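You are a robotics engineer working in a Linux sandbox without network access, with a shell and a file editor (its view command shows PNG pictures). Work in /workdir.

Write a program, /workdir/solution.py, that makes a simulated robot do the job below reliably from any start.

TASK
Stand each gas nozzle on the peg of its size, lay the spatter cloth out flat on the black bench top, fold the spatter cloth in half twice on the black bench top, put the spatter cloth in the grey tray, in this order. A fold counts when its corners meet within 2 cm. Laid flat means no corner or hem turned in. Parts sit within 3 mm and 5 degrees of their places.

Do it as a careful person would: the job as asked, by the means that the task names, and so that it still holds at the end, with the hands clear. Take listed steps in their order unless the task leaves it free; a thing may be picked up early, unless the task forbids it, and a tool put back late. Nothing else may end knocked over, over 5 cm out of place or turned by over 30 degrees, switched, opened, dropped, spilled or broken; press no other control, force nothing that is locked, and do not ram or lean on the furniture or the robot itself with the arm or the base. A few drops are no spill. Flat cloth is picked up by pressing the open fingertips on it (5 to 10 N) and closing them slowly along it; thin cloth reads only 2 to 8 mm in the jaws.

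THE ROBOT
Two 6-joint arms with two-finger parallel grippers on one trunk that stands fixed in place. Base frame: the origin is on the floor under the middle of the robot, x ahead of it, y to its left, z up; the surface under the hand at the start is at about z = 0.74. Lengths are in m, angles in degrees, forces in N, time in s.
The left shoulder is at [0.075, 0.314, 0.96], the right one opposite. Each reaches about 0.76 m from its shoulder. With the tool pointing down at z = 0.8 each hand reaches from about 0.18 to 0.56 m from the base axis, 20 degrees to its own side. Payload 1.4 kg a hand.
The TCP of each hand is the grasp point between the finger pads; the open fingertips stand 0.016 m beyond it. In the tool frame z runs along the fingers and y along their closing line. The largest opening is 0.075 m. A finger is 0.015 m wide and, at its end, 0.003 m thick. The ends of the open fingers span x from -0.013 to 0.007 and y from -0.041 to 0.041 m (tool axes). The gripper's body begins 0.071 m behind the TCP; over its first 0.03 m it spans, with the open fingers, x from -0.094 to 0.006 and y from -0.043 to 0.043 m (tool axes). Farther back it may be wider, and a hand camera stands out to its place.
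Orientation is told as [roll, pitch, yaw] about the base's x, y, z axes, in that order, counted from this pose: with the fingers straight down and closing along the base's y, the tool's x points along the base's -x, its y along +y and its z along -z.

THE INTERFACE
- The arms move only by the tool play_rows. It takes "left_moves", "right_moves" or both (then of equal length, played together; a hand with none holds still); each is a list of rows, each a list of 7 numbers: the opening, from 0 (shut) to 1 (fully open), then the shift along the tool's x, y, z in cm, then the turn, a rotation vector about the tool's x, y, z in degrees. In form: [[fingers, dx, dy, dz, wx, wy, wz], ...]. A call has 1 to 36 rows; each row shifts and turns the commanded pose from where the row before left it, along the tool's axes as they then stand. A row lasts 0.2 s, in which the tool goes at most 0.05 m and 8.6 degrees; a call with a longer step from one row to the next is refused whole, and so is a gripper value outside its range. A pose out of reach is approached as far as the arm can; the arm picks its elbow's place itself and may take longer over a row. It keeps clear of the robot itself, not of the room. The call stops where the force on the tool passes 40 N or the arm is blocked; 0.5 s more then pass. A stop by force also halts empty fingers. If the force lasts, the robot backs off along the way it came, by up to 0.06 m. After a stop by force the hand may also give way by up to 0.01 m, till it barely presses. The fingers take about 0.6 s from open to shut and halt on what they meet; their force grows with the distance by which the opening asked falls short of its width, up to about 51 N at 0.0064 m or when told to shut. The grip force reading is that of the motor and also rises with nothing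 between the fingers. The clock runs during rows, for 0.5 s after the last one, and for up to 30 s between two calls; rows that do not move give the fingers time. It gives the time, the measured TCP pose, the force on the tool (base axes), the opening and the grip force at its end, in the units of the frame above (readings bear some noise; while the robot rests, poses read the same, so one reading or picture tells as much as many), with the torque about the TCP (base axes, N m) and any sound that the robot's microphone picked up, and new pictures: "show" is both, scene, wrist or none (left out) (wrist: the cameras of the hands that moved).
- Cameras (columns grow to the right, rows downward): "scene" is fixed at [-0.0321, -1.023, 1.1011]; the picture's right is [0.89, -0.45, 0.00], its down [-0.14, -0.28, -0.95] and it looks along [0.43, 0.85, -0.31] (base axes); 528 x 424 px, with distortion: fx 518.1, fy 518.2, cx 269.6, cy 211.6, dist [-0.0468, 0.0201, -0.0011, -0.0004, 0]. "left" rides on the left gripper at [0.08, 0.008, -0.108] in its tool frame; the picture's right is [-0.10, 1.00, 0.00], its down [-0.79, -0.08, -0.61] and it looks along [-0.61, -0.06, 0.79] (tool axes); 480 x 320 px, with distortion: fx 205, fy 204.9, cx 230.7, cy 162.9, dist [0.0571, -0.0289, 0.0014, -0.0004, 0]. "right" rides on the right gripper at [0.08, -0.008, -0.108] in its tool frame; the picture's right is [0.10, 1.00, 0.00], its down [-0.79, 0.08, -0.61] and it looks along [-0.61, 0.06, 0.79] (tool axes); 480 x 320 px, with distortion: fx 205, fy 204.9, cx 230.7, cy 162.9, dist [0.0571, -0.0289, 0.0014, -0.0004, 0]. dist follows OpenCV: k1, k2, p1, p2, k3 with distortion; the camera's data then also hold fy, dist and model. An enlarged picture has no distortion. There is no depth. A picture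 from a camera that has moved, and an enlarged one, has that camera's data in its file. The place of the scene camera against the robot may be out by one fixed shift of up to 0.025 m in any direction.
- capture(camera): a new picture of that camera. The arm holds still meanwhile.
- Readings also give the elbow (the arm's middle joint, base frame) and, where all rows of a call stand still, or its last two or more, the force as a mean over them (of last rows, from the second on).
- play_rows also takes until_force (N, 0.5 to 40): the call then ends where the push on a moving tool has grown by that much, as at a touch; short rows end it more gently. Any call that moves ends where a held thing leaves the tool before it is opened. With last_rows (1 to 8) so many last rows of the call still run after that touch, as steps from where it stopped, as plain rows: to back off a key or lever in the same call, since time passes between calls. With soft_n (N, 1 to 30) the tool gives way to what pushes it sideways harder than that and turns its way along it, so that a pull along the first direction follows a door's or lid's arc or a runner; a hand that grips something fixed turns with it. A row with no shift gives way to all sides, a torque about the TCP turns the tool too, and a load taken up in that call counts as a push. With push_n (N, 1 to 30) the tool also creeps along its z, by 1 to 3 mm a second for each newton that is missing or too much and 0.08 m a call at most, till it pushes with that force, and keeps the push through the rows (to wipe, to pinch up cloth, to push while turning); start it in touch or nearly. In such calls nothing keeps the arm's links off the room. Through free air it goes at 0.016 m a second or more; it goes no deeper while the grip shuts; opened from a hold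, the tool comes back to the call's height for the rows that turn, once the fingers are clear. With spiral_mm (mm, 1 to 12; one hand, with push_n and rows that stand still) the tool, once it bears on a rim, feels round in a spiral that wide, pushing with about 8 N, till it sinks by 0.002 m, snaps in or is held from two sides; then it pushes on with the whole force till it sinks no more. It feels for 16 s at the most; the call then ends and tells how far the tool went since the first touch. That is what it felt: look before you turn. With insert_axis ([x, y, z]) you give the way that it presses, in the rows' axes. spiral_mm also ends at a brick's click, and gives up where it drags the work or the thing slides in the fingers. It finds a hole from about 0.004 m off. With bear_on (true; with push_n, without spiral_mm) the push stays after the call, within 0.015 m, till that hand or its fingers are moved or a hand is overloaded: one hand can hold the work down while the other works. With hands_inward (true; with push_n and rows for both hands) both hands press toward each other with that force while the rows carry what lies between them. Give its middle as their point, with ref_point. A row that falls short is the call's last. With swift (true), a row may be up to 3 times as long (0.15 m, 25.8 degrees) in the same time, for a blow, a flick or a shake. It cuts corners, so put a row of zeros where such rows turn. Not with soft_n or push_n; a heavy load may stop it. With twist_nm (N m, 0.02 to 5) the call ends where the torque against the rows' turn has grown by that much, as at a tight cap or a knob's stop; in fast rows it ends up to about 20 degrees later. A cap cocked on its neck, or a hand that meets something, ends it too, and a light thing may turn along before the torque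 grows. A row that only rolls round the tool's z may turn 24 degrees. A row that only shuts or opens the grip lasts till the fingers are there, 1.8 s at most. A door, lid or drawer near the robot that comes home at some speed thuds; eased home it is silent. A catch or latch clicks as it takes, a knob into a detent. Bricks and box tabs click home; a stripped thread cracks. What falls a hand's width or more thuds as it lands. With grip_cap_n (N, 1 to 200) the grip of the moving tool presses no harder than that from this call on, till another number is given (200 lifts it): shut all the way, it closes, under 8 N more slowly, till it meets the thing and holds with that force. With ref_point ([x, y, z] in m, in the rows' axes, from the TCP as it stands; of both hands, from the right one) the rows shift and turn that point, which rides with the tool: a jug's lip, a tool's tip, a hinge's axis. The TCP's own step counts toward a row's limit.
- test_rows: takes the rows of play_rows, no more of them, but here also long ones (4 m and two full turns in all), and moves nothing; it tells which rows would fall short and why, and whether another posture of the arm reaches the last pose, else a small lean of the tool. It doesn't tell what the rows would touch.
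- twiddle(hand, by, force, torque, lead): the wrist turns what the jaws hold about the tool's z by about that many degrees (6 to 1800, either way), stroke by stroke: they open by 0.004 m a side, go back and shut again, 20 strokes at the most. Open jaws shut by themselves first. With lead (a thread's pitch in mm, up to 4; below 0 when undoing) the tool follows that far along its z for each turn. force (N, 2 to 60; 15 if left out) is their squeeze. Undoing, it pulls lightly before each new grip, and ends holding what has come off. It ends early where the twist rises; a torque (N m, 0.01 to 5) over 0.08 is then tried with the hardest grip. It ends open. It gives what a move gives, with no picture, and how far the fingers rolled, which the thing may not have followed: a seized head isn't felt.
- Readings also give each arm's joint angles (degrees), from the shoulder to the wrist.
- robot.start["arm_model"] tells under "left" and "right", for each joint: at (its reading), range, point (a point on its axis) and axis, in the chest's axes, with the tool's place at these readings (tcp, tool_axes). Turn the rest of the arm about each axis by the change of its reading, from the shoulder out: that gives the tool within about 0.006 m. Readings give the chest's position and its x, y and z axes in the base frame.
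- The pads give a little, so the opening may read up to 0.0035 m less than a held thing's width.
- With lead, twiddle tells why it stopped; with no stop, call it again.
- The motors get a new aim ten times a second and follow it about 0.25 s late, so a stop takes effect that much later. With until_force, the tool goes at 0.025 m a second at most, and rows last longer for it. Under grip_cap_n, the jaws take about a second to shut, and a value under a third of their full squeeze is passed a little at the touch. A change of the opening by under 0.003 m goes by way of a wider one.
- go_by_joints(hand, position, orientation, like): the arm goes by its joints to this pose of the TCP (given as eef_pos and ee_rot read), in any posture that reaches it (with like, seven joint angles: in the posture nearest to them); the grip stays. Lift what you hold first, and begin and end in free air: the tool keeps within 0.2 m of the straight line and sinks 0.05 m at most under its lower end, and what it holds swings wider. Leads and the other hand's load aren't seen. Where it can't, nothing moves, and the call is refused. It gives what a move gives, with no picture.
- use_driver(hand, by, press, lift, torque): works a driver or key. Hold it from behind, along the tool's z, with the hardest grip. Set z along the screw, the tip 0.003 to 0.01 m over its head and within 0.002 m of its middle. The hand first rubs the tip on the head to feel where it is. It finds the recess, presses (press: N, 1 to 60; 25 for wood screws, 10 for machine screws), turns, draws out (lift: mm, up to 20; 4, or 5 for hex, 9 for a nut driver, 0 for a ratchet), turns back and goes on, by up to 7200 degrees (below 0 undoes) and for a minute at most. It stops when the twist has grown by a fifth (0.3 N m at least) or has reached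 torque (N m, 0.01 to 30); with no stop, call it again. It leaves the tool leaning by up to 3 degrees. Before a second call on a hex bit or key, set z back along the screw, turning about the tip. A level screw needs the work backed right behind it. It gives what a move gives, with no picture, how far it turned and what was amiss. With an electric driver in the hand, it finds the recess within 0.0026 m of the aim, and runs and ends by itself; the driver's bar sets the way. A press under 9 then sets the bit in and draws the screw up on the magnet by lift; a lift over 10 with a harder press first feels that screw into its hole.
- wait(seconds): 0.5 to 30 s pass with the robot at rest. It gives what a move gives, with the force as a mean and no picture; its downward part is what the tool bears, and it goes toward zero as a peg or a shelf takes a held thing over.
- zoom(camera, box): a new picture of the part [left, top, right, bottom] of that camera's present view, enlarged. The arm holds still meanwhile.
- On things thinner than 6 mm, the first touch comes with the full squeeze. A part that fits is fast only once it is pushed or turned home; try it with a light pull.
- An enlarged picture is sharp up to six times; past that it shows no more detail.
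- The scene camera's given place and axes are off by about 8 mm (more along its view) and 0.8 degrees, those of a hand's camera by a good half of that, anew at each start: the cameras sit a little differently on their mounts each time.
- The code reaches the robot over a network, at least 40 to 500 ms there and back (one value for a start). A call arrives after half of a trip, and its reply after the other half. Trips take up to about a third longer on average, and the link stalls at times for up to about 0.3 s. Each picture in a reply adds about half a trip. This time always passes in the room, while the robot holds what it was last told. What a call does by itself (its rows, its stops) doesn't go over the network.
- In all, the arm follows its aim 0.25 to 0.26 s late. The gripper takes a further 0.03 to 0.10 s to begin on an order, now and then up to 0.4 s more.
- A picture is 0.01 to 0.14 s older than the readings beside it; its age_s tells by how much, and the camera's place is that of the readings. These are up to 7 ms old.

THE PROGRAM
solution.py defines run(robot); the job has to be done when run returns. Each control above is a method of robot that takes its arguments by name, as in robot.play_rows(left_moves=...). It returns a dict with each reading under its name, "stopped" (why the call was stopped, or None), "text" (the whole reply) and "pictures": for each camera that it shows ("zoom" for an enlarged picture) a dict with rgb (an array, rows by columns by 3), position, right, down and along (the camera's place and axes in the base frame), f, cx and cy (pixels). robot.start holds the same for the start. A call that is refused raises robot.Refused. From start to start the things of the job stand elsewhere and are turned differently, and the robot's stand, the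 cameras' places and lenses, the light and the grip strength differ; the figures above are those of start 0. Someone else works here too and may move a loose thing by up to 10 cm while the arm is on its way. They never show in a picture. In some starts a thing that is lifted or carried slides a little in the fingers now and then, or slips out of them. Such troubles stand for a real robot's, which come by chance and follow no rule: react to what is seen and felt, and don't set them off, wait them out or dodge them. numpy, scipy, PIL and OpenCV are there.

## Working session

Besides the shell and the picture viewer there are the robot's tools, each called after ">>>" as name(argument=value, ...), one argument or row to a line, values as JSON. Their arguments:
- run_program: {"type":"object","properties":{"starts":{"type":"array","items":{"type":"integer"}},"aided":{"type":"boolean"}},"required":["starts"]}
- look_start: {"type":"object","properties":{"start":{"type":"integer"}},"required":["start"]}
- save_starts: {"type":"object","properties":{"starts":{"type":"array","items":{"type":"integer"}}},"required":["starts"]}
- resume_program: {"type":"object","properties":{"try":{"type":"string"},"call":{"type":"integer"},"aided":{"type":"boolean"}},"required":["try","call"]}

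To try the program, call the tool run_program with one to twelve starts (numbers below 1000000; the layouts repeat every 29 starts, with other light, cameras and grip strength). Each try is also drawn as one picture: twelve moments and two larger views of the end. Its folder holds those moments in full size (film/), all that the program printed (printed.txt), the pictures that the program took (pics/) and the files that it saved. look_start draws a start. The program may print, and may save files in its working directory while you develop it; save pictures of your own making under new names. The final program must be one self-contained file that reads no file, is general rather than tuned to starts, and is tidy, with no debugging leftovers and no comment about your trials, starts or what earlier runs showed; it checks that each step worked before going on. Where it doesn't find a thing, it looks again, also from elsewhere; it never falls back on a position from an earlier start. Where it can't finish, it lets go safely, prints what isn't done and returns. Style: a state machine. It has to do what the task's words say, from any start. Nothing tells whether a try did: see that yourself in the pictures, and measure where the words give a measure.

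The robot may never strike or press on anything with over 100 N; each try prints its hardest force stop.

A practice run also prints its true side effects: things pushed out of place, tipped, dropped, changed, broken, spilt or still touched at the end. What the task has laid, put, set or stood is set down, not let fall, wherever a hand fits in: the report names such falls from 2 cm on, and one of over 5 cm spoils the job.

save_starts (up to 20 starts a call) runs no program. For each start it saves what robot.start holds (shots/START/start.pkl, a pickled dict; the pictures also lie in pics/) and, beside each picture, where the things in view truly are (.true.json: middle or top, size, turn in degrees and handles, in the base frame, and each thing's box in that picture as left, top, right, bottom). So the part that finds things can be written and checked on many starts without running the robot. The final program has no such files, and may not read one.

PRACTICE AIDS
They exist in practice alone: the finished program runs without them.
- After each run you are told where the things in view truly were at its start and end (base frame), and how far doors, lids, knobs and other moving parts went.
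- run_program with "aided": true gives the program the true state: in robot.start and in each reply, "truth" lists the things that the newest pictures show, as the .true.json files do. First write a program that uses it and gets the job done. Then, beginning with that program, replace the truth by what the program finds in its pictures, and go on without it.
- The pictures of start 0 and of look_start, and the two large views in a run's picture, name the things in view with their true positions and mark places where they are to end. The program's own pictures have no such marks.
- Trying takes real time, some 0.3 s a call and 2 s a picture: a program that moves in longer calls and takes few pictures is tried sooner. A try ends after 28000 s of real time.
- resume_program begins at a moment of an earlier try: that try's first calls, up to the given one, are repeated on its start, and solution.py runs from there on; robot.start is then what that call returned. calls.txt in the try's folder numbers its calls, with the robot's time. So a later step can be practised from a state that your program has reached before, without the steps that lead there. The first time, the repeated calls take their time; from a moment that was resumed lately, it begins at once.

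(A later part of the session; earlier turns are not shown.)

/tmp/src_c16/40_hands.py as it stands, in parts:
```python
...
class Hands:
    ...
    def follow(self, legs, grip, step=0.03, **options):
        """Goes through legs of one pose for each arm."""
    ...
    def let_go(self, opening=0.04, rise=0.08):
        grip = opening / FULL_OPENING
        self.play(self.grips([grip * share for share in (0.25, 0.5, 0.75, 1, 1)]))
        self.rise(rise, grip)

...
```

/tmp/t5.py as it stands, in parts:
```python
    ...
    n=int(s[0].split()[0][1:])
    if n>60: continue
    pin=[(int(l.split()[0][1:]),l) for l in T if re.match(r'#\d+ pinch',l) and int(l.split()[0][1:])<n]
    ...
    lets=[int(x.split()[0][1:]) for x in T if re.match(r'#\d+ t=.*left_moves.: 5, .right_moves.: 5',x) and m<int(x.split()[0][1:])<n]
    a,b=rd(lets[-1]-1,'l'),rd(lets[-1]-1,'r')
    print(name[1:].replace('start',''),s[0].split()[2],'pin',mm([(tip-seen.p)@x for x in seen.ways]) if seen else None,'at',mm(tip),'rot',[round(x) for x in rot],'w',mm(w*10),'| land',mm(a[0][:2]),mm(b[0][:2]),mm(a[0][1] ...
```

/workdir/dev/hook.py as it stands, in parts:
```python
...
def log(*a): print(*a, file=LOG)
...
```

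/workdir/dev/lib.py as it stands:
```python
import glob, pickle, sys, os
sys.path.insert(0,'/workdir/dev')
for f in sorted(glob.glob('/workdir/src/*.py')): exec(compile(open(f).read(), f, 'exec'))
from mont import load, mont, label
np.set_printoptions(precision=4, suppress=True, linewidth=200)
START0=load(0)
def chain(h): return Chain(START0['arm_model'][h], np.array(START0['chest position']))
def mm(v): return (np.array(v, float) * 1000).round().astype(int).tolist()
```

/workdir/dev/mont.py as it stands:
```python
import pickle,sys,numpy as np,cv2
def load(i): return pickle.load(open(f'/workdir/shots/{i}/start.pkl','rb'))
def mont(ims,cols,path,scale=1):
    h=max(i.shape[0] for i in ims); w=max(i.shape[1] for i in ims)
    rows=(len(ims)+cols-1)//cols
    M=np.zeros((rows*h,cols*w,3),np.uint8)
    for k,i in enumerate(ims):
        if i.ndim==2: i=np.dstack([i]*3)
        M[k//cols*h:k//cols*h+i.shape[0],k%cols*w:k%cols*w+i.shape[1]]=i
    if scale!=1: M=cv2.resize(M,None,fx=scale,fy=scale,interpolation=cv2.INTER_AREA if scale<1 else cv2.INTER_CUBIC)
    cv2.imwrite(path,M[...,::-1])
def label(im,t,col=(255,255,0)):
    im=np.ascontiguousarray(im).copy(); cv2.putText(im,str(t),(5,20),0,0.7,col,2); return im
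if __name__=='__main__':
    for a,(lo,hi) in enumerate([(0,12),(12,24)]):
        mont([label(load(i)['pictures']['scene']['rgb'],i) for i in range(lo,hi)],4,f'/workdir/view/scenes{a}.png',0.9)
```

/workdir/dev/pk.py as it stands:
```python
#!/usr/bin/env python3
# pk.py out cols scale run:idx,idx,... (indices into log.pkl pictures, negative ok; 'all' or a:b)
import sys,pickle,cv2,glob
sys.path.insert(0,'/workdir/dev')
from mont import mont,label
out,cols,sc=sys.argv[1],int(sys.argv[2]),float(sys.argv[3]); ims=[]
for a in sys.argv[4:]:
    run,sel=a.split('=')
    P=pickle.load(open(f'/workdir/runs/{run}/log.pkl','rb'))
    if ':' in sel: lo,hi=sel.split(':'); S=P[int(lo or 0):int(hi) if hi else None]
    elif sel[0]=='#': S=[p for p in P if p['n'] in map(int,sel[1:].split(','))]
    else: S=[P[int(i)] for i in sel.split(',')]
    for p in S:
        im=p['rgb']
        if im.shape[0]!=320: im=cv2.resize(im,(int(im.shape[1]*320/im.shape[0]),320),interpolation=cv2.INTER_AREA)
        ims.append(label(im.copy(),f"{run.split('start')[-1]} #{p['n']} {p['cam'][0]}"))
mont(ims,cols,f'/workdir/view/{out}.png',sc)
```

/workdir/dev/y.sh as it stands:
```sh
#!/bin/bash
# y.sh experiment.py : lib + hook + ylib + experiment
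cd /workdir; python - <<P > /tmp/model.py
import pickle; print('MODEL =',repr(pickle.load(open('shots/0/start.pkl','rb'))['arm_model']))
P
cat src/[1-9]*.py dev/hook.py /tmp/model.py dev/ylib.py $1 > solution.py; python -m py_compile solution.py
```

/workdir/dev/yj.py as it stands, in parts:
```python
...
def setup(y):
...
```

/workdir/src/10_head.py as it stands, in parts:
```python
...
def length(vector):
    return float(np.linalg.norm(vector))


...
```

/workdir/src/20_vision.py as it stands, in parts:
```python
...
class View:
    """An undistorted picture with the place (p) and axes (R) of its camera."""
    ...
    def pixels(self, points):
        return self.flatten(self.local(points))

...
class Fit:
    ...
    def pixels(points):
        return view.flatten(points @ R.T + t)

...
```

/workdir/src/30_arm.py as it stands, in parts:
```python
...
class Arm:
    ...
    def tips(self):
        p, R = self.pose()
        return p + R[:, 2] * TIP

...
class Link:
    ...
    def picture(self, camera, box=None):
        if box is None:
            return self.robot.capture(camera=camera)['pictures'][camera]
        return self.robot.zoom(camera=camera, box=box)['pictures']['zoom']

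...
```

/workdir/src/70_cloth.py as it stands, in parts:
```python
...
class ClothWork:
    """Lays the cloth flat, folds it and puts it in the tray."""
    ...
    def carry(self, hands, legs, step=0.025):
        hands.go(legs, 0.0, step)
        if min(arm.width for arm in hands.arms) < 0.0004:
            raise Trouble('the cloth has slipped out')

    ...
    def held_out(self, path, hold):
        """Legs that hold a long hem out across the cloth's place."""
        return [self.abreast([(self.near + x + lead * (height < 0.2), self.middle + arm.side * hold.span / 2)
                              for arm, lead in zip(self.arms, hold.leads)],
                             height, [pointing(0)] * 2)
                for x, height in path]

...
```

```bash
cd /workdir; sed -i 's/^    a,b=rd(lets/    if not lets: continue\n    a,b=rd(lets/' /tmp/t5.py; sed -i "s/if n>60: continue/if n>70: continue/" /tmp/t5.py; python /tmp/t5.py; grep -n " s L\|^#4[0-9] .*sides" runs/081_start1/log.txt | head -3; sed -n '/^#28 /,/^#45 /p' runs/084_start10/log.txt | cut -c1-250
```

```text
82_0 L[-58,-7,-1,-95] pin [34, 12] at [381, -246] rot [0, 0, 3] w 24 | land [350, 134] [309, -198] 331 24
82_1 L[-18,-4,1,-2] pin [35, 14] at [306, -154] rot [0, -1, 11] w 22 | land [301, 208] [267, -131] 339 25
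82_10 L[-17,-6,-3,0] pin [35, 13] at [275, -198] rot [-1, 1, -2] w 23 | land [350, 137] [311, -210] 347 23
82_13 L[-69,-21,-26,-129] pin [33, 12] at [331, -57] rot [0, 1, 0] w 27 | land [354, 302] [308, -35] 337 27
82_17 L[-28,-37,-1,0] pin [34, 16] at [251, -213] rot [-1, -1, -2] w 23 | land [301, 94] [260, -241] 335 23
82_2 L[-20,-5,-1,-2] pin [33, 15] at [298, -205] rot [0, 0, 10] w 25 | land [299, 150] [258, -192] 341 25
82_3 L[-30,-3,-1,1] pin [35, 13] at [389, -109] rot [1, 0, 16] w 24 | land [352, 247] [310, -95] 342 24
82_5 L[-17,-8,-3,-2] pin [36, 13] at [310, -218] rot [-1, 0, 0] w 27 | land [347, 142] [317, -206] 348 27
82_6 L[-22,-45,-1,-10] pin [33, 15] at [284, -87] rot [1, -2, -1] w 23 | land [346, 201] [317, -140] 341 23
84_10 L[-27,-48,0,-1] pin [34, 2] at [263, -194] rot [-1, 12, -3] w 23 | land [350, 135] [311, -209] 344 23
84_13 L[-12,-5,-66,-14] pin [35, 13] at [332, -57] rot [0, 1, -1] w 26 | land [352, 304] [306, -37] 341 25
84_14 L[-60,-56,-1,-93] pin None at [187, -138] rot [0, 11, -4] w 23 | land [287, 186] [240, -158] 344 23
84_17 L[-27,-51,-4,2] pin [34, 15] at [250, -215] rot [-1, 7, -2] w 27 | land [301, 94] [261, -240] 335 27
84_26 L[-49,-34,-2,-67] pin [33, 14] at [234, -274] rot [-1, 6, 4] w 23 | land [277, 100] [246, -235] 334 23
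84_3 L[-19,-12,-5,-17] pin [35, 13] at [390, -108] rot [1, 0, 16] w 24 | land [351, 231] [309, -82] 313 24
84_5 L[-18,-3,0,2] pin [34, 13] at [307, -218] rot [0, 0, 0] w 27 | land [351, 138] [317, -204] 342 27
52:#47 D sides [426, 267, 433, 352] c0 [203, 230, 5] 0.89 34
#28 t=45.2 play_rows {'right_moves': 2} | r [0.2831, -0.198, 0.7668] [-1.7, 8.8, -3.3] F[-0.8, 1.0, 0.4] w0.0449 0.2
#29 t=46.3 play_rows {'right_moves': 1} | r [0.2785, -0.2001, 0.7641] [-1.8, 9.1, -3.3] F[-0.1, -0.8, 0.4] w0.0449 0.1
#30 t=49.5 play_rows {'right_moves': 12} | r [0.2802, -0.199, 0.7587] [-1.8, 9.4, -2.9] F[-1.1, -0.2, 14.4] w0.0449 0.0
#31 t=51.0 play_rows {'right_moves': 3} | r [0.28, -0.1991, 0.7589] [-1.5, 9.6, -3.0] F[2.0, 0.0, 10.7] w0.0449 0.3
#32 t=52.5 play_rows {'right_moves': 3} | r [0.2794, -0.1989, 0.7593] [-1.5, 9.5, -3.1] F[0.8, -0.8, 7.1] w0.0449 0.0
#33 t=62.4 play_rows {'right_moves': 12} | r [0.2774, -0.1961, 0.7591] [-0.5, 10.2, -3.2] F[0.1, 0.0, 6.3] w0.0023 52.5
#34 t=64.0 play_rows {'right_moves': 3} | r [0.2708, -0.1983, 0.7619] [-0.8, 11.9, -3.4] F[0.0, 0.1, -0.4] w0.0023 52.1
#34 pinch [('r', 2.3)]
   tips off [[-10, 2, 10]]
#35 t=65.8 play_rows {'right_moves': 5} | r [0.267, -0.199, 0.8592] [-1.2, 12.7, -3.3] F[0.2, 0.1, -0.7] w0.0023 53.0
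#36 t=67.9 play_rows {'left_moves': 6, 'right_moves': 6} | l [0.4155, 0.1454, 0.955] [1.4, 0.2, 0.5] F[0.9, -1.0, -0.5] w0.002 30.6 | r [0.4169, -0.2168, 0.9598] [-1.2, 0.7, 1.9] F[-0.9, 0.4, -0.2] w0.0023 52.2
#37 t=72.0 play_rows {'left_moves': 16, 'right_moves': 16} | l [0.6319, 0.148, 1.0819] [0.3, -57.2, 1.6] F[-5.0, 1.3, -3.1] w0.002 31.2 | r [0.6349, -0.2218, 1.058] [-5.0, -53.3, 6.0] F[-5.5, -0.4, -2.7] w0.0023 51.8
#38 t=77.2 play_rows {'left_moves': 21, 'right_moves': 21} | l [0.333, 0.145, 0.7893] [1.6, 0.7, 1.1] F[3.2, -0.4, -1.3] w0.002 31.1 | r [0.295, -0.2211, 0.7858] [-2.1, 2.1, 1.8] F[1.1, -0.6, -1.4] w0.0023 52.2
#39 t=78.9 play_rows {'left_moves': 4, 'right_moves': 4} | l [0.3496, 0.1346, 0.7726] [1.3, -0.6, 1.0] F[-2.1, 0.3, 1.2] w0.002 31.1 | r [0.311, -0.2092, 0.7648] [-1.9, 1.5, 2.1] F[-0.1, -0.8, -0.4] w0.0023 52.6
#40 t=81.7 play_rows {'left_moves': 5, 'right_moves': 5} | l [0.3527, 0.1336, 0.7721] [1.1, -1.2, 1.0] F[-1.7, 1.3, 0.1] w0.0449 0.0 | r [0.313, -0.2083, 0.7643] [-1.8, 0.9, 2.2] F[-0.1, -0.8, 0.5] w0.0452 0.1
#41 t=83.4 play_rows {'left_moves': 4, 'right_moves': 4} | l [0.3497, 0.1355, 0.8334] [1.8, 0.0, 1.0] F[-0.6, 0.2, -0.5] w0.0449 0.1 | r [0.309, -0.2096, 0.8296] [-2.0, 1.5, 2.3] F[-1.9, 0.3, -1.4] w0.0452 0.0
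#42 t=86.1 play_rows {'right_moves': 9} | r [0.2307, -0.4837, 0.9605] [-2.4, 0.5, -22.7] F[0.5, 0.4, 0.1] w0.0749 0.1
#43 t=88.2 play_rows {'left_moves': 6} | l [0.3011, 0.008, 1.0016] [-2.8, -4.4, 1.2] F[2.4, -1.5, 2.0] w0.0 35.4
#44 t=88.2 capture {'camera': 'left'}
#45 t=88.2 capture {'camera': 'scene'}
```

```bash
cd /workdir; cat > /tmp/t6.py <<'E'
import glob,re,numpy as np,pickle,sys
for run in sorted(glob.glob('/workdir/runs/'+sys.argv[1]+'_*')):
    name=run.split('/')[-1]; T=open(run+'/log.txt').read().split('\n'); k=int(name.split('start')[-1])
    idx=[i for i,l in enumerate(T) if re.match(r'#\d+ [sn] L',l)][:int(sys.argv[2])]
    if not idx: continue
    pose=pickle.load(open(sorted(glob.glob(f'/workdir/runs/*_start{k}/cal.pkl'))[-1],'rb'))[4]
    near=max(.225,pose[0]-.1755+.003); out=[]
    for i in idx:
        c=np.array(eval([l for l in T[:i] if l.startswith('   corners')][-1][11:]))
        out.append(T[i].split()[1]+' '+T[i].split()[2]+' x'+str((c[:,0]-round(near*1000)).tolist()).replace(' ',''))
    print(name[1:].replace('start',''),round(near,3),' | '.join(out))
E
python /tmp/t6.py '08[24]' 2; grep -h "tips off" -B1 runs/082_start{1,5,10,6,17}/log.txt | head -0; for r in 082_start1 082_start5 082_start10 082_start6 082_start17 084_start5 084_start10 084_start17; do python - <<E
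import pickle
import glob
k=int('$r'.split('start')[-1]); c=pickle.load(open(sorted(glob.glob(f'/workdir/runs/*_start{k}/cal.pkl'))[-1],'rb')); print('$r',c[4].round(3))
E
done
```

```text
82_0 0.293 s L[-58,-7,-1,-95] x[66,-7,336,313] | n L[-15,-1,-29,-81] x[-68,-32,315,201]
82_1 0.25 s L[-18,-4,1,-2] x[-31,-7,339,316] | n L[-14,-4,1,5] x[-27,-14,332,328]
82_10 0.295 s L[-17,-6,-3,0] x[-27,-18,326,323] | n L[-1,1,-3,4] x[-27,-15,336,327]
82_13 0.287 s L[-69,-21,-26,-129] x[107,1,323,328] | n L[-17,-51,-21,-13] x[-28,-2,296,308]
82_14 0.225 s L[-152,-215,-40,-47] x[8,-37,1,280] | s L[-49,-26,-40,-294] x[68,-13,293,70]
82_17 0.242 s L[-28,-37,-1,0] x[-34,7,319,316] | n L[-37,-66,-6,0] x[-25,18,300,325]
82_2 0.246 s L[-20,-5,-1,-2] x[-19,-16,329,329] | n L[-1,2,-3,4] x[-29,-23,329,325]
82_21 0.293 s L[-278,-203,-192,-126] x[76,118,63,229] | s L[-311,-291,-166,-149] x[28,10,-2,45]
82_26 0.225 s L[-144,-218,-68,-61] x[-2,8,42,250] | s L[-37,-31,-81,-261] x[103,-4,309,191]
82_3 0.292 s L[-30,-3,-1,1] x[-32,-11,336,319] | n L[0,2,-3,5] x[-32,-26,326,323]
82_5 0.3 s L[-17,-8,-3,-2] x[-62,-13,328,284] | n L[-2,0,-5,3] x[-34,-26,324,319]
82_6 0.298 s L[-22,-45,-1,-10] x[-27,13,317,313] | n L[-4,-12,-2,-19] x[-24,-10,328,307]
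84_0 0.293 s L[-291,-215,-161,-84] x[242,123,172,370] | s L[-95,-231,-110,-102] x[273,61,-58,28]
84_10 0.295 s L[-27,-48,0,-1] x[-33,20,321,316] | n L[-45,-27,-4,0] x[-55,16,339,293]
84_13 0.287 s L[-12,-5,-66,-14] x[-8,-12,333,321] | n L[1,1,-64,1] x[11,-24,326,349]
84_14 0.225 s L[-60,-56,-1,-93] x[75,8,300,330] | n L[-15,-20,-9,-62] x[-68,-17,312,219]
84_17 0.242 s L[-27,-51,-4,2] x[-31,19,316,321] | n L[-113,-56,-38,0] x[-60,-4,285,289]
84_26 0.225 s L[-49,-34,-2,-67] x[25,11,325,308] | n L[-97,-117,-6,-98] x[20,-30,168,269]
84_3 0.292 s L[-19,-12,-5,-17] x[-45,-7,331,287] | n L[-2,-1,-6,4] x[-34,-14,335,320]
84_5 0.3 s L[-18,-3,0,2] x[-46,-12,335,305] | n L[0,2,-2,4] x[-34,-24,328,320]
082_start1 [ 0.423  0.304 -0.014]
082_start5 [ 0.472  0.253 -0.015]
082_start10 [ 0.467  0.256 -0.009]
082_start6 [ 0.471  0.355 -0.017]
082_start17 [ 0.415  0.209 -0.004]
084_start5 [ 0.472  0.253 -0.015]
084_start10 [ 0.467  0.256 -0.009]
084_start17 [ 0.415  0.209 -0.004]
```

```bash
cd /workdir; cat > dev/y26.py <<'E'
exec(open('/workdir/dev/yj.py').read())
def snap(arm, half=34):
    v = View(y.spy.start['pictures']['scene']); u = v.pixels(arm.tips() - [0, 0, .03])[0]
    x0, y0 = int(np.clip(u[0] - half * 1.25, 0, 528 - half * 2.5)), int(np.clip(u[1] - half, 0, 424 - 2 * half))
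    y.link.picture('scene', [x0, y0, x0 + int(half * 2.5), y0 + 2 * half])
def go(y):
    J = setup(y); J.done = 1
    J.rules[J.spread_out] = (1, J.check_flat); J.rules[J.lay_near_hem] = (0, J.check_flat)
    def lay(self, way, hold):
        snap(y.R)
        self.hands.follow(self.held_out(way[0], hold), 0.0); snap(y.R)
        allowed = length(self.left.tips() - self.right.tips())
        if allowed < hold.span - 0.02: hold.span = allowed - 0.01
        for stage in (way[1], way[2][:2], way[2][2:3], way[2][3:]):
            self.carry(self.hands, self.held_out(stage, hold), 0.023); snap(y.R)
        hold.span -= 0.02
        self.carry(self.hands, self.held_out(way[-1], hold), 0.01); snap(y.R)
        self.hands.let_go(0.045, 0.07); snap(y.R)
    ClothWork.lay = lay
    J.run(J.find_tray)
E
dev/y.sh dev/y26.py
```

```text
(no output)
```

>>> run_program(
  starts=[17,10,5],
  aided=true,
)

```text
start 17: the program ran to its end; ended at 100 s after 55 calls; force stops 0; side effects: none; picture: runs/085_start17/film.png
truly, at the start (base frame, m): ten millimetre gas nozzle middle [0.581, 0.482, 0.756], turned 22.0 degrees; thirteen millimetre gas nozzle middle [0.456, 0.399, 0.758], turned -76.0 degrees; sixteen millimetre gas nozzle middle [0.408, 0.298, 0.759], turned 171.0 degrees; nineteen millimetre gas nozzle middle [0.53, 0.393, 0.761], turned 13.0 degrees; twenty-two millimetre gas nozzle middle [0.595, 0.36, 0.762], turned 129.0 degrees; twenty-five millimetre gas nozzle middle [0.286, 0.37, 0.763], turned 22.0 degrees; spatter cloth middle [0.406, -0.053, 0.745], its own corners [[0.367, -0.079, 0.744], [0.246, -0.255, 0.741], [0.285, -0.128, 0.742], [0.602, 0.142, 0.765]], 52% lying open; black bench top top [0.55, -0.08, 0.74], turned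 -90.0 degrees; grey tray top [0.437, -0.46, 0.744], turned -85.0 degrees; wide bush middle [0.395, 0.74, 0.757], turned -90.0 degrees; corner boss middle [0.45, 0.74, 0.757], turned -90.0 degrees; wide bush middle [0.395, 0.79, 0.757], turned -90.0 degrees; slotted top plate middle [0.32, 0.835, 0.766], turned -90.0 degrees; corner boss middle [0.5, 0.74, 0.757], turned -90.0 degrees; corner boss middle [0.45, 0.79, 0.757], turned -90.0 degrees; grey tray middle [0.437, -0.46, 0.757], turned -85.0 degrees
truly, at the end (base frame, m): ten millimetre gas nozzle middle [0.581, 0.482, 0.756], turned 22.0 degrees; thirteen millimetre gas nozzle middle [0.456, 0.399, 0.758], turned -76.0 degrees; sixteen millimetre gas nozzle middle [0.408, 0.298, 0.759], turned 171.0 degrees; nineteen millimetre gas nozzle middle [0.53, 0.393, 0.761], turned 13.0 degrees; twenty-two millimetre gas nozzle middle [0.595, 0.36, 0.762], turned 129.0 degrees; spatter cloth middle [0.378, -0.089, 0.742], its own corners [[0.199, 0.13, 0.741], [0.255, -0.277, 0.741], [0.538, -0.313, 0.743], [0.552, 0.125, 0.741]], 94% lying open; black bench top top [0.55, -0.08, 0.74], turned -90.0 degrees; grey tray top [0.437, -0.46, 0.744], turned -85.0 degrees; grey tray middle [0.437, -0.46, 0.757], turned -85.0 degrees; wide bush middle [0.395, 0.74, 0.757], turned -90.0 degrees; corner boss middle [0.45, 0.74, 0.757], turned -90.0 degrees; corner boss middle [0.5, 0.74, 0.757], turned -90.0 degrees; corner boss middle [0.45, 0.79, 0.757], turned -90.0 degrees
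#54 s L[-29,-65,-2,3] s[419,293,469,348]b93 2.6 2.3
Not done: lay the cloth flat; fold the cloth once; fold the cloth twice; put the cloth in the tray
real 205

start 10: the program ran to its end; ended at 97 s after 55 calls; force stops 0; side effects: none; picture: runs/085_start10/film.png
truly, at the start (base frame, m): ten millimetre gas nozzle middle [0.449, 0.48, 0.756], turned 47.0 degrees; thirteen millimetre gas nozzle middle [0.584, 0.433, 0.758], turned 77.0 degrees; sixteen millimetre gas nozzle middle [0.323, 0.357, 0.759], turned -120.0 degrees; nineteen millimetre gas nozzle middle [0.382, 0.352, 0.761], turned 14.0 degrees; twenty-two millimetre gas nozzle middle [0.637, 0.454, 0.762], turned 86.0 degrees; twenty-five millimetre gas nozzle middle [0.469, 0.361, 0.763], turned 137.0 degrees; spatter cloth middle [0.44, -0.046, 0.745], its own corners [[0.4, -0.069, 0.744], [0.267, -0.236, 0.741], [0.315, -0.112, 0.742], [0.649, 0.135, 0.765]], 52% lying open; black bench top top [0.6, -0.03, 0.74], turned -90.0 degrees; grey tray top [0.508, -0.455, 0.744], turned -92.0 degrees
truly, at the end (base frame, m): ten millimetre gas nozzle middle [0.449, 0.48, 0.756], turned 47.0 degrees; thirteen millimetre gas nozzle middle [0.584, 0.433, 0.758], turned 77.0 degrees; sixteen millimetre gas nozzle middle [0.323, 0.357, 0.759], turned -120.0 degrees; nineteen millimetre gas nozzle middle [0.382, 0.352, 0.761], turned 14.0 degrees; twenty-two millimetre gas nozzle middle [0.637, 0.454, 0.762], turned 86.0 degrees; twenty-five millimetre gas nozzle middle [0.469, 0.361, 0.763], turned 137.0 degrees; spatter cloth middle [0.434, -0.032, 0.744], its own corners [[0.352, 0.102, 0.746], [0.297, -0.236, 0.741], [0.607, -0.242, 0.741], [0.585, 0.194, 0.741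]], 88% lying open; black bench top top [0.6, -0.03, 0.74], turned -90.0 degrees; grey tray top [0.508, -0.455, 0.744], turned -92.0 degrees; grey tray middle [0.508, -0.455, 0.757], turned -92.0 degrees; wide bush middle [0.445, 0.79, 0.757], turned -90.0 degrees
#54 s L[-98,-40,-3,-99] s[363,314,442,284]b75 2.3 2.3
Not done: lay the cloth flat; fold the cloth once; fold the cloth twice; put the cloth in the tray
real 195

start 5: the program ran to its end; ended at 84 s after 59 calls; force stops 0; side effects: none; picture: runs/085_start5/film.png
truly, at the start (base frame, m): ten millimetre gas nozzle middle [0.416, 0.41, 0.756], turned 133.0 degrees; thirteen millimetre gas nozzle middle [0.365, 0.492, 0.758], turned -154.0 degrees; sixteen millimetre gas nozzle middle [0.306, 0.417, 0.759], turned -116.0 degrees; nineteen millimetre gas nozzle middle [0.567, 0.499, 0.761], turned -131.0 degrees; twenty-two millimetre gas nozzle middle [0.473, 0.343, 0.762], turned -62.0 degrees; twenty-five millimetre gas nozzle middle [0.604, 0.345, 0.763], turned -87.0 degrees; spatter cloth middle [0.462, -0.047, 0.745], its own corners [[0.424, -0.073, 0.744], [0.306, -0.252, 0.741], [0.343, -0.124, 0.742], [0.654, 0.153, 0.765]], 52% lying open; black bench top top [0.6, -0.03, 0.74], turned -90.0 degrees; grey tray top [0.469, -0.455, 0.744], turned -95.0 degrees; wide bush middle [0.445, 0.79, 0.757], turned -90.0 degrees; corner boss middle [0.5, 0.79, 0.757], turned -90.0 degrees
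truly, at the end (base frame, m): ten millimetre gas nozzle middle [0.416, 0.41, 0.756], turned 133.0 degrees; thirteen millimetre gas nozzle middle [0.365, 0.492, 0.758], turned -154.0 degrees; sixteen millimetre gas nozzle middle [0.306, 0.417, 0.759], turned -116.0 degrees; nineteen millimetre gas nozzle middle [0.567, 0.499, 0.761], turned -131.0 degrees; twenty-two millimetre gas nozzle middle [0.473, 0.343, 0.762], turned -62.0 degrees; twenty-five millimetre gas nozzle middle [0.604, 0.345, 0.763], turned -87.0 degrees; spatter cloth middle [0.438, -0.037, 0.741], its own corners [[0.241, 0.166, 0.739], [0.305, -0.252, 0.741], [0.623, -0.243, 0.741], [0.592, 0.194, 0.741]], 98% lying open; black bench top top [0.6, -0.03, 0.74], turned -90.0 degrees; grey tray top [0.469, -0.455, 0.744], turned -95.0 degrees; grey tray middle [0.469, -0.455, 0.757], turned -95.0 degrees; wide bush middle [0.445, 0.79, 0.757], turned -90.0 degrees
#58 s L[-17,-32,-2,2] s[419,325,448,355]b7 2.3 3.0
Not done: lay the cloth flat; fold the cloth once; fold the cloth twice; put the cloth in the tray
real 176
```

```bash
cd /workdir; cat > dev/zs.py <<'E'
import sys; args=sys.argv[1:]; sys.argv=['x']; __name__='t'
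exec(open('/workdir/dev/top.py').read())
ims=[]
for run in args[3:]:
    for p in pickle.load(open(f'/workdir/runs/{run}/log.pkl','rb')):
        if p['cam']=='scene' and p['box'] is not None:
            w=int(args[2]); ims.append(label(cv2.resize(p['rgb'],(w,int(w*.8)),interpolation=cv2.INTER_AREA),f"{run.split('start')[-1]} #{p['n']}"))
mont(ims,int(args[1]),f'/workdir/view/{args[0]}.png',1)
E
python dev/zs.py a 8 220 085_start17 085_start10 085_start5
```

```text
(no output)
```

View /workdir/view/a.png

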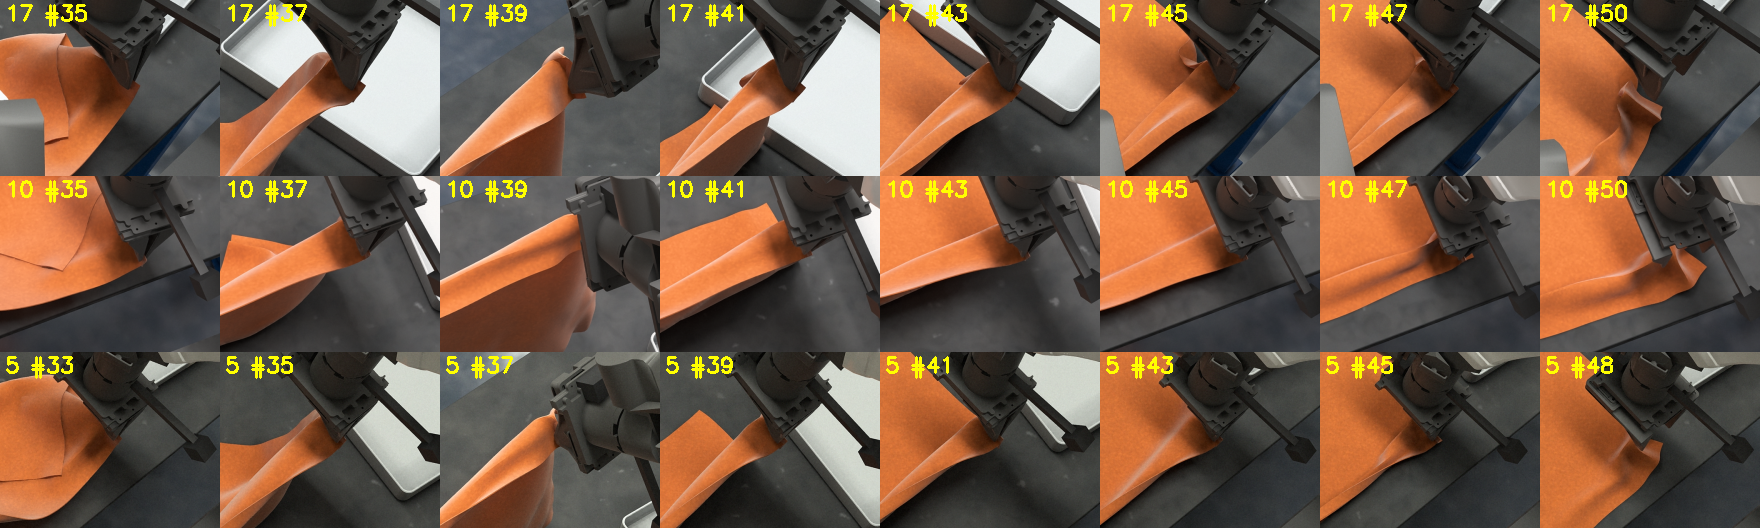

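```bash
cd /workdir; sed -n '/^#13 /,/^#36 /p' runs/084_start0/log.txt | cut -c1-150 | grep -v "moves': [1-4]}"; python - <<'E'
import pickle,numpy as np
for p in pickle.load(open('/workdir/runs/084_start0/log.pkl','rb'))[:16]:
    for t in p['truth'] or []:
        if 'own_corners' in t: print(p['n'],p['cam'],(np.array(t['own_corners'])*1000).round().astype(int).tolist())
E
sed -n '/^#19[4-9] /,/^#21[0-9] FREE/p' runs/084_start5/log.txt | cut -c1-170 | tail -n 22
```

```text
#13 t=19.6 zoom {'camera': 'left', 'box': [30, 0, 365, 223]}
#14 t=23.5 play_rows {'left_moves': 10} | l [0.4783, -0.127, 0.8518] [-21.8, -21.9, 1.4] F[3.9, -3.8, 0.1] w0.0448 0.0
#16 t=24.5 zoom {'camera': 'left', 'box': [127, 0, 405, 185]}
#17 t=28.3 play_rows {'left_moves': 10} | l [0.484, -0.1118, 0.8727] [-19.4, 7.1, 66.8] F[2.9, -3.8, 0.1] w0.0448 0.1
#18 t=28.3 zoom {'camera': 'left', 'box': [139, 12, 373, 167]}
#19 t=33.3 play_rows {'left_moves': 15} | l [0.4918, -0.0632, 0.7993] [0.2, -23.3, -41.5] F[-3.0, 3.1, -1.1] w0.0448 0.1
#22 t=38.9 play_rows {'left_moves': 12} | l [0.4917, -0.0663, 0.761] [1.0, -23.6, -42.8] F[-0.5, 0.7, 10.9] w0.0448 0.0
#24 t=48.8 play_rows {'left_moves': 12} | l [0.4929, -0.0665, 0.7619] [1.0, -23.7, -42.7] F[0.8, -0.2, 7.6] w0.0027 19.8
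#25 pinch [('l', 2.7)]
   tips off [[4, -3, 7]]
#26 t=50.3 capture {'camera': 'right'}
#27 t=52.7 play_rows {'left_moves': 5} | l [0.5124, -0.0476, 0.7987] [0.9, -24.6, -42.5] F[-0.8, -0.1, -0.3] w0.0027 19.4
#28 t=52.7 capture {'camera': 'right'}
#30 t=61.9 play_rows {'left_moves': 5} | l [0.5029, -0.07, 0.7868] [1.5, -26.7, -43.2] F[-0.1, -0.5, 0.7] w0.0448 0.1
#33 t=64.7 zoom {'camera': 'left', 'box': [80, 29, 324, 191]}
1 left [[482, -95, 744], [379, -282, 741], [405, -151, 742], [694, 148, 765]]
2 right [[482, -95, 744], [379, -282, 741], [405, -151, 742], [694, 148, 765]]
4 right [[482, -95, 744], [379, -282, 741], [405, -151, 742], [694, 148, 765]]
7 left [[482, -95, 744], [379, -282, 741], [405, -151, 742], [694, 148, 765]]
8 scene [[482, -95, 744], [379, -282, 741], [405, -151, 742], [694, 148, 765]]
11 left [[482, -95, 744], [379, -282, 741], [405, -151, 742], [694, 148, 765]]
13 left [[482, -95, 744], [379, -282, 741], [405, -151, 742], [694, 148, 765]]
16 left [[482, -95, 744], [379, -282, 741], [405, -151, 742], [694, 148, 765]]
18 left [[482, -95, 744], [379, -282, 741], [405, -151, 742], [694, 148, 765]]
26 right [[497, -84, 745], [376, -271, 741], [409, -138, 742], [680, 144, 763]]
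28 right [[512, -65, 776], [369, -232, 741], [419, -110, 742], [687, 156, 763]]
33 left [[498, -92, 761], [366, -237, 741], [414, -121, 742], [674, 153, 762]]
44 right [[525, -75, 745], [362, -222, 741], [424, -103, 743], [668, 149, 763]]
46 right [[536, -48, 771], [367, -184, 741], [434, -66, 744], [678, 161, 762]]
51 left [[526, -83, 764], [363, -183, 741], [437, -71, 743], [662, 150, 763]]
59 right [[532, -96, 757], [384, -199, 741], [450, -84, 745], [664, 135, 766]]
#196 t=327.5 zoom {'camera': 'right', 'box': [113, 31, 318, 167]}
#197 t=328.5 play_rows {'right_moves': 2} | r [0.4683, -0.2469, 0.8018] [6.2, -1.2, -10.8] F[-0.3, 0.2, 1.1] w0.0578 0.1
#198 t=329.5 play_rows {'right_moves': 2} | r [0.4679, -0.2474, 0.773] [6.4, -0.7, -10.6] F[-0.9, -0.2, 0.5] w0.0578 0.2
#199 t=330.2 play_rows {'right_moves': 1} | r [0.4657, -0.2473, 0.7706] [6.3, -0.2, -10.5] F[-2.2, 0.4, 0.1] w0.0578 0.1
#200 t=333.2 play_rows {'right_moves': 12} | r [0.4669, -0.2492, 0.7572] [5.9, -0.3, -10.5] F[0.0, 0.4, 9.6] w0.0578 0.0
#201 t=334.3 play_rows {'right_moves': 3} | r [0.4669, -0.2485, 0.757] [5.4, -0.4, -10.4] F[-1.0, 0.3, 8.6] w0.0578 0.1
#202 t=335.4 play_rows {'right_moves': 3} | r [0.4668, -0.2483, 0.7568] [5.1, -0.4, -10.3] F[-1.3, 0.1, 9.8] w0.0578 0.0
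#203 t=336.6 play_rows {'right_moves': 3} | r [0.4669, -0.2483, 0.7565] [4.3, -0.4, -10.4] F[-0.9, 0.4, 9.0] w0.0578 0.0
#204 t=337.7 play_rows {'right_moves': 3} | r [0.4667, -0.2479, 0.7561] [3.4, -0.5, -10.3] F[-1.3, 0.4, 8.4] w0.0578 0.0
#205 t=338.9 play_rows {'right_moves': 3} | r [0.4667, -0.248, 0.7557] [2.8, -0.5, -10.3] F[-1.4, -0.1, 8.2] w0.0578 0.1
#206 t=342.4 play_rows {'right_moves': 15} | r [0.4648, -0.2272, 0.7596] [6.9, 1.3, -10.4] F[-2.5, -1.2, 10.9] w0.0034 51.1
#207 t=343.6 play_rows {'right_moves': 3} | r [0.4655, -0.2261, 0.7623] [7.3, 1.2, -10.6] F[-0.7, -0.3, 4.3] w0.0034 50.9
#207 pinch [('r', 3.4)]
   tips off [[-2, 22, 4]]
#208 t=343.6 capture {'camera': 'right'}
#209 t=343.6 capture {'camera': 'scene'}
#209 pinched sides [11, 13, 7, 9] c0 [417, -50, 11] 0.22 40
   corners [[417, -50, 751], [414, -52, 741], [406, -42, 743], [411, -44, 748]]
   pinched M16 [2,-3,11][7,4,8][9,9,3]
#210 t=345.7 play_rows {'right_moves': 5} | r [0.4712, -0.2238, 0.7604] [7.7, -0.3, -10.4] F[0.5, 0.0, -0.6] w0.0585 0.1
#211 t=347.0 play_rows {'right_moves': 4} | r [0.4663, -0.2243, 0.8302] [7.4, 0.7, -10.4] F[0.1, -1.1, -1.2] w0.0585 0.1
#211 FREE Traceback (most recent call last):
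```

```bash
cd /workdir; python dev/pk.py a 4 0.8 '084_start5=#196,208,246,258' '084_start0=#11,13,16,18' >/dev/null; grep -h "pinch \[" -B3 runs/084_start3/log.txt runs/084_start13/log.txt | grep -B3 "13.9" | cut -c1-150; sed -n '/^#24[6-9] /,/^#25[7-9] pinch/p' runs/084_start5/log.txt | cut -c1-150 | tail -n 9
```

```text
#33 t=47.8 play_rows {'right_moves': 3} | r [0.3964, -0.1087, 0.758] [0.8, -0.1, 15.6] F[1.7, 0.4, 1.5] w0.0024 52.1
#33 pinch [('r', 2.4)]
--
#54 t=86.2 play_rows {'left_moves': 4, 'right_moves': 4} | l [0.2654, 0.2456, 0.7568] [-1.3, 7.1, 2.7] F[-1.1, 0.2, 9.3] w0.005 0.0 | r [0.2891, -0.08
#55 t=87.6 play_rows {'left_moves': 4, 'right_moves': 4} | l [0.2655, 0.2458, 0.7569] [-1.3, 7.1, 2.8] F[-0.1, -1.0, 8.0] w0.0024 45.0 | r [0.2891, -0
--
#270 t=434.1 play_rows {'right_moves': 3} | r [0.4701, -0.1184, 0.7566] [4.0, -0.4, 4.6] F[-1.5, -0.6, 10.2] w0.058 0.0
#271 t=437.7 play_rows {'right_moves': 15} | r [0.4687, -0.1047, 0.7573] [7.3, 0.5, 4.3] F[-2.0, -3.5, 9.7] w0.0141 51.2
#272 t=438.9 play_rows {'right_moves': 3} | r [0.4673, -0.096, 0.7593] [8.5, 0.3, 4.5] F[4.0, 0.0, 2.7] w0.0139 49.9
#272 pinch [('r', 13.9)]
--
#366 pinch [('l', 3.5), ('r', 5.6)]
--
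#445 t=748.1 play_rows {'right_moves': 3} | r [0.4859, -0.062, 0.7574] [3.5, -3.2, -13.7] F[-1.0, 0.1, 10.8] w0.058 0.0
#446 t=751.8 play_rows {'right_moves': 15} | r [0.487, -0.0518, 0.7577] [5.8, -2.2, -13.9] F[-1.7, -4.6, 11.9] w0.0141 48.1
#447 t=753.0 play_rows {'right_moves': 3} | r [0.4884, -0.0438, 0.7598] [7.1, -2.5, -13.8] F[-2.5, -2.5, 2.5] w0.0139 47.5
#447 pinch [('r', 13.9)]
#253 t=407.6 play_rows {'right_moves': 3} | r [0.4606, -0.2561, 0.756] [3.2, -0.9, -12.2] F[-0.9, 0.9, 7.9] w0.0574 0.1
#254 t=408.8 play_rows {'right_moves': 3} | r [0.4606, -0.2563, 0.7552] [2.4, -1.0, -12.1] F[-0.7, 0.8, 10.6] w0.0574 0.0
#255 t=412.3 play_rows {'right_moves': 15} | r [0.4633, -0.2417, 0.7562] [3.3, -0.4, -12.1] F[-1.0, -1.7, 12.5] w0.0034 51.5
#256 t=413.5 play_rows {'right_moves': 3} | r [0.4635, -0.2386, 0.7581] [3.5, -0.4, -12.3] F[-0.6, -1.7, 4.1] w0.0034 51.2
#256 pinch [('r', 3.4)]
   tips off [[1, 15, 0]]
#257 t=413.5 capture {'camera': 'right'}
#258 t=413.5 capture {'camera': 'scene'}
#258 pinched sides [14, 15, 7, 14] c0 [408, -50, 10] 0.24 38
```

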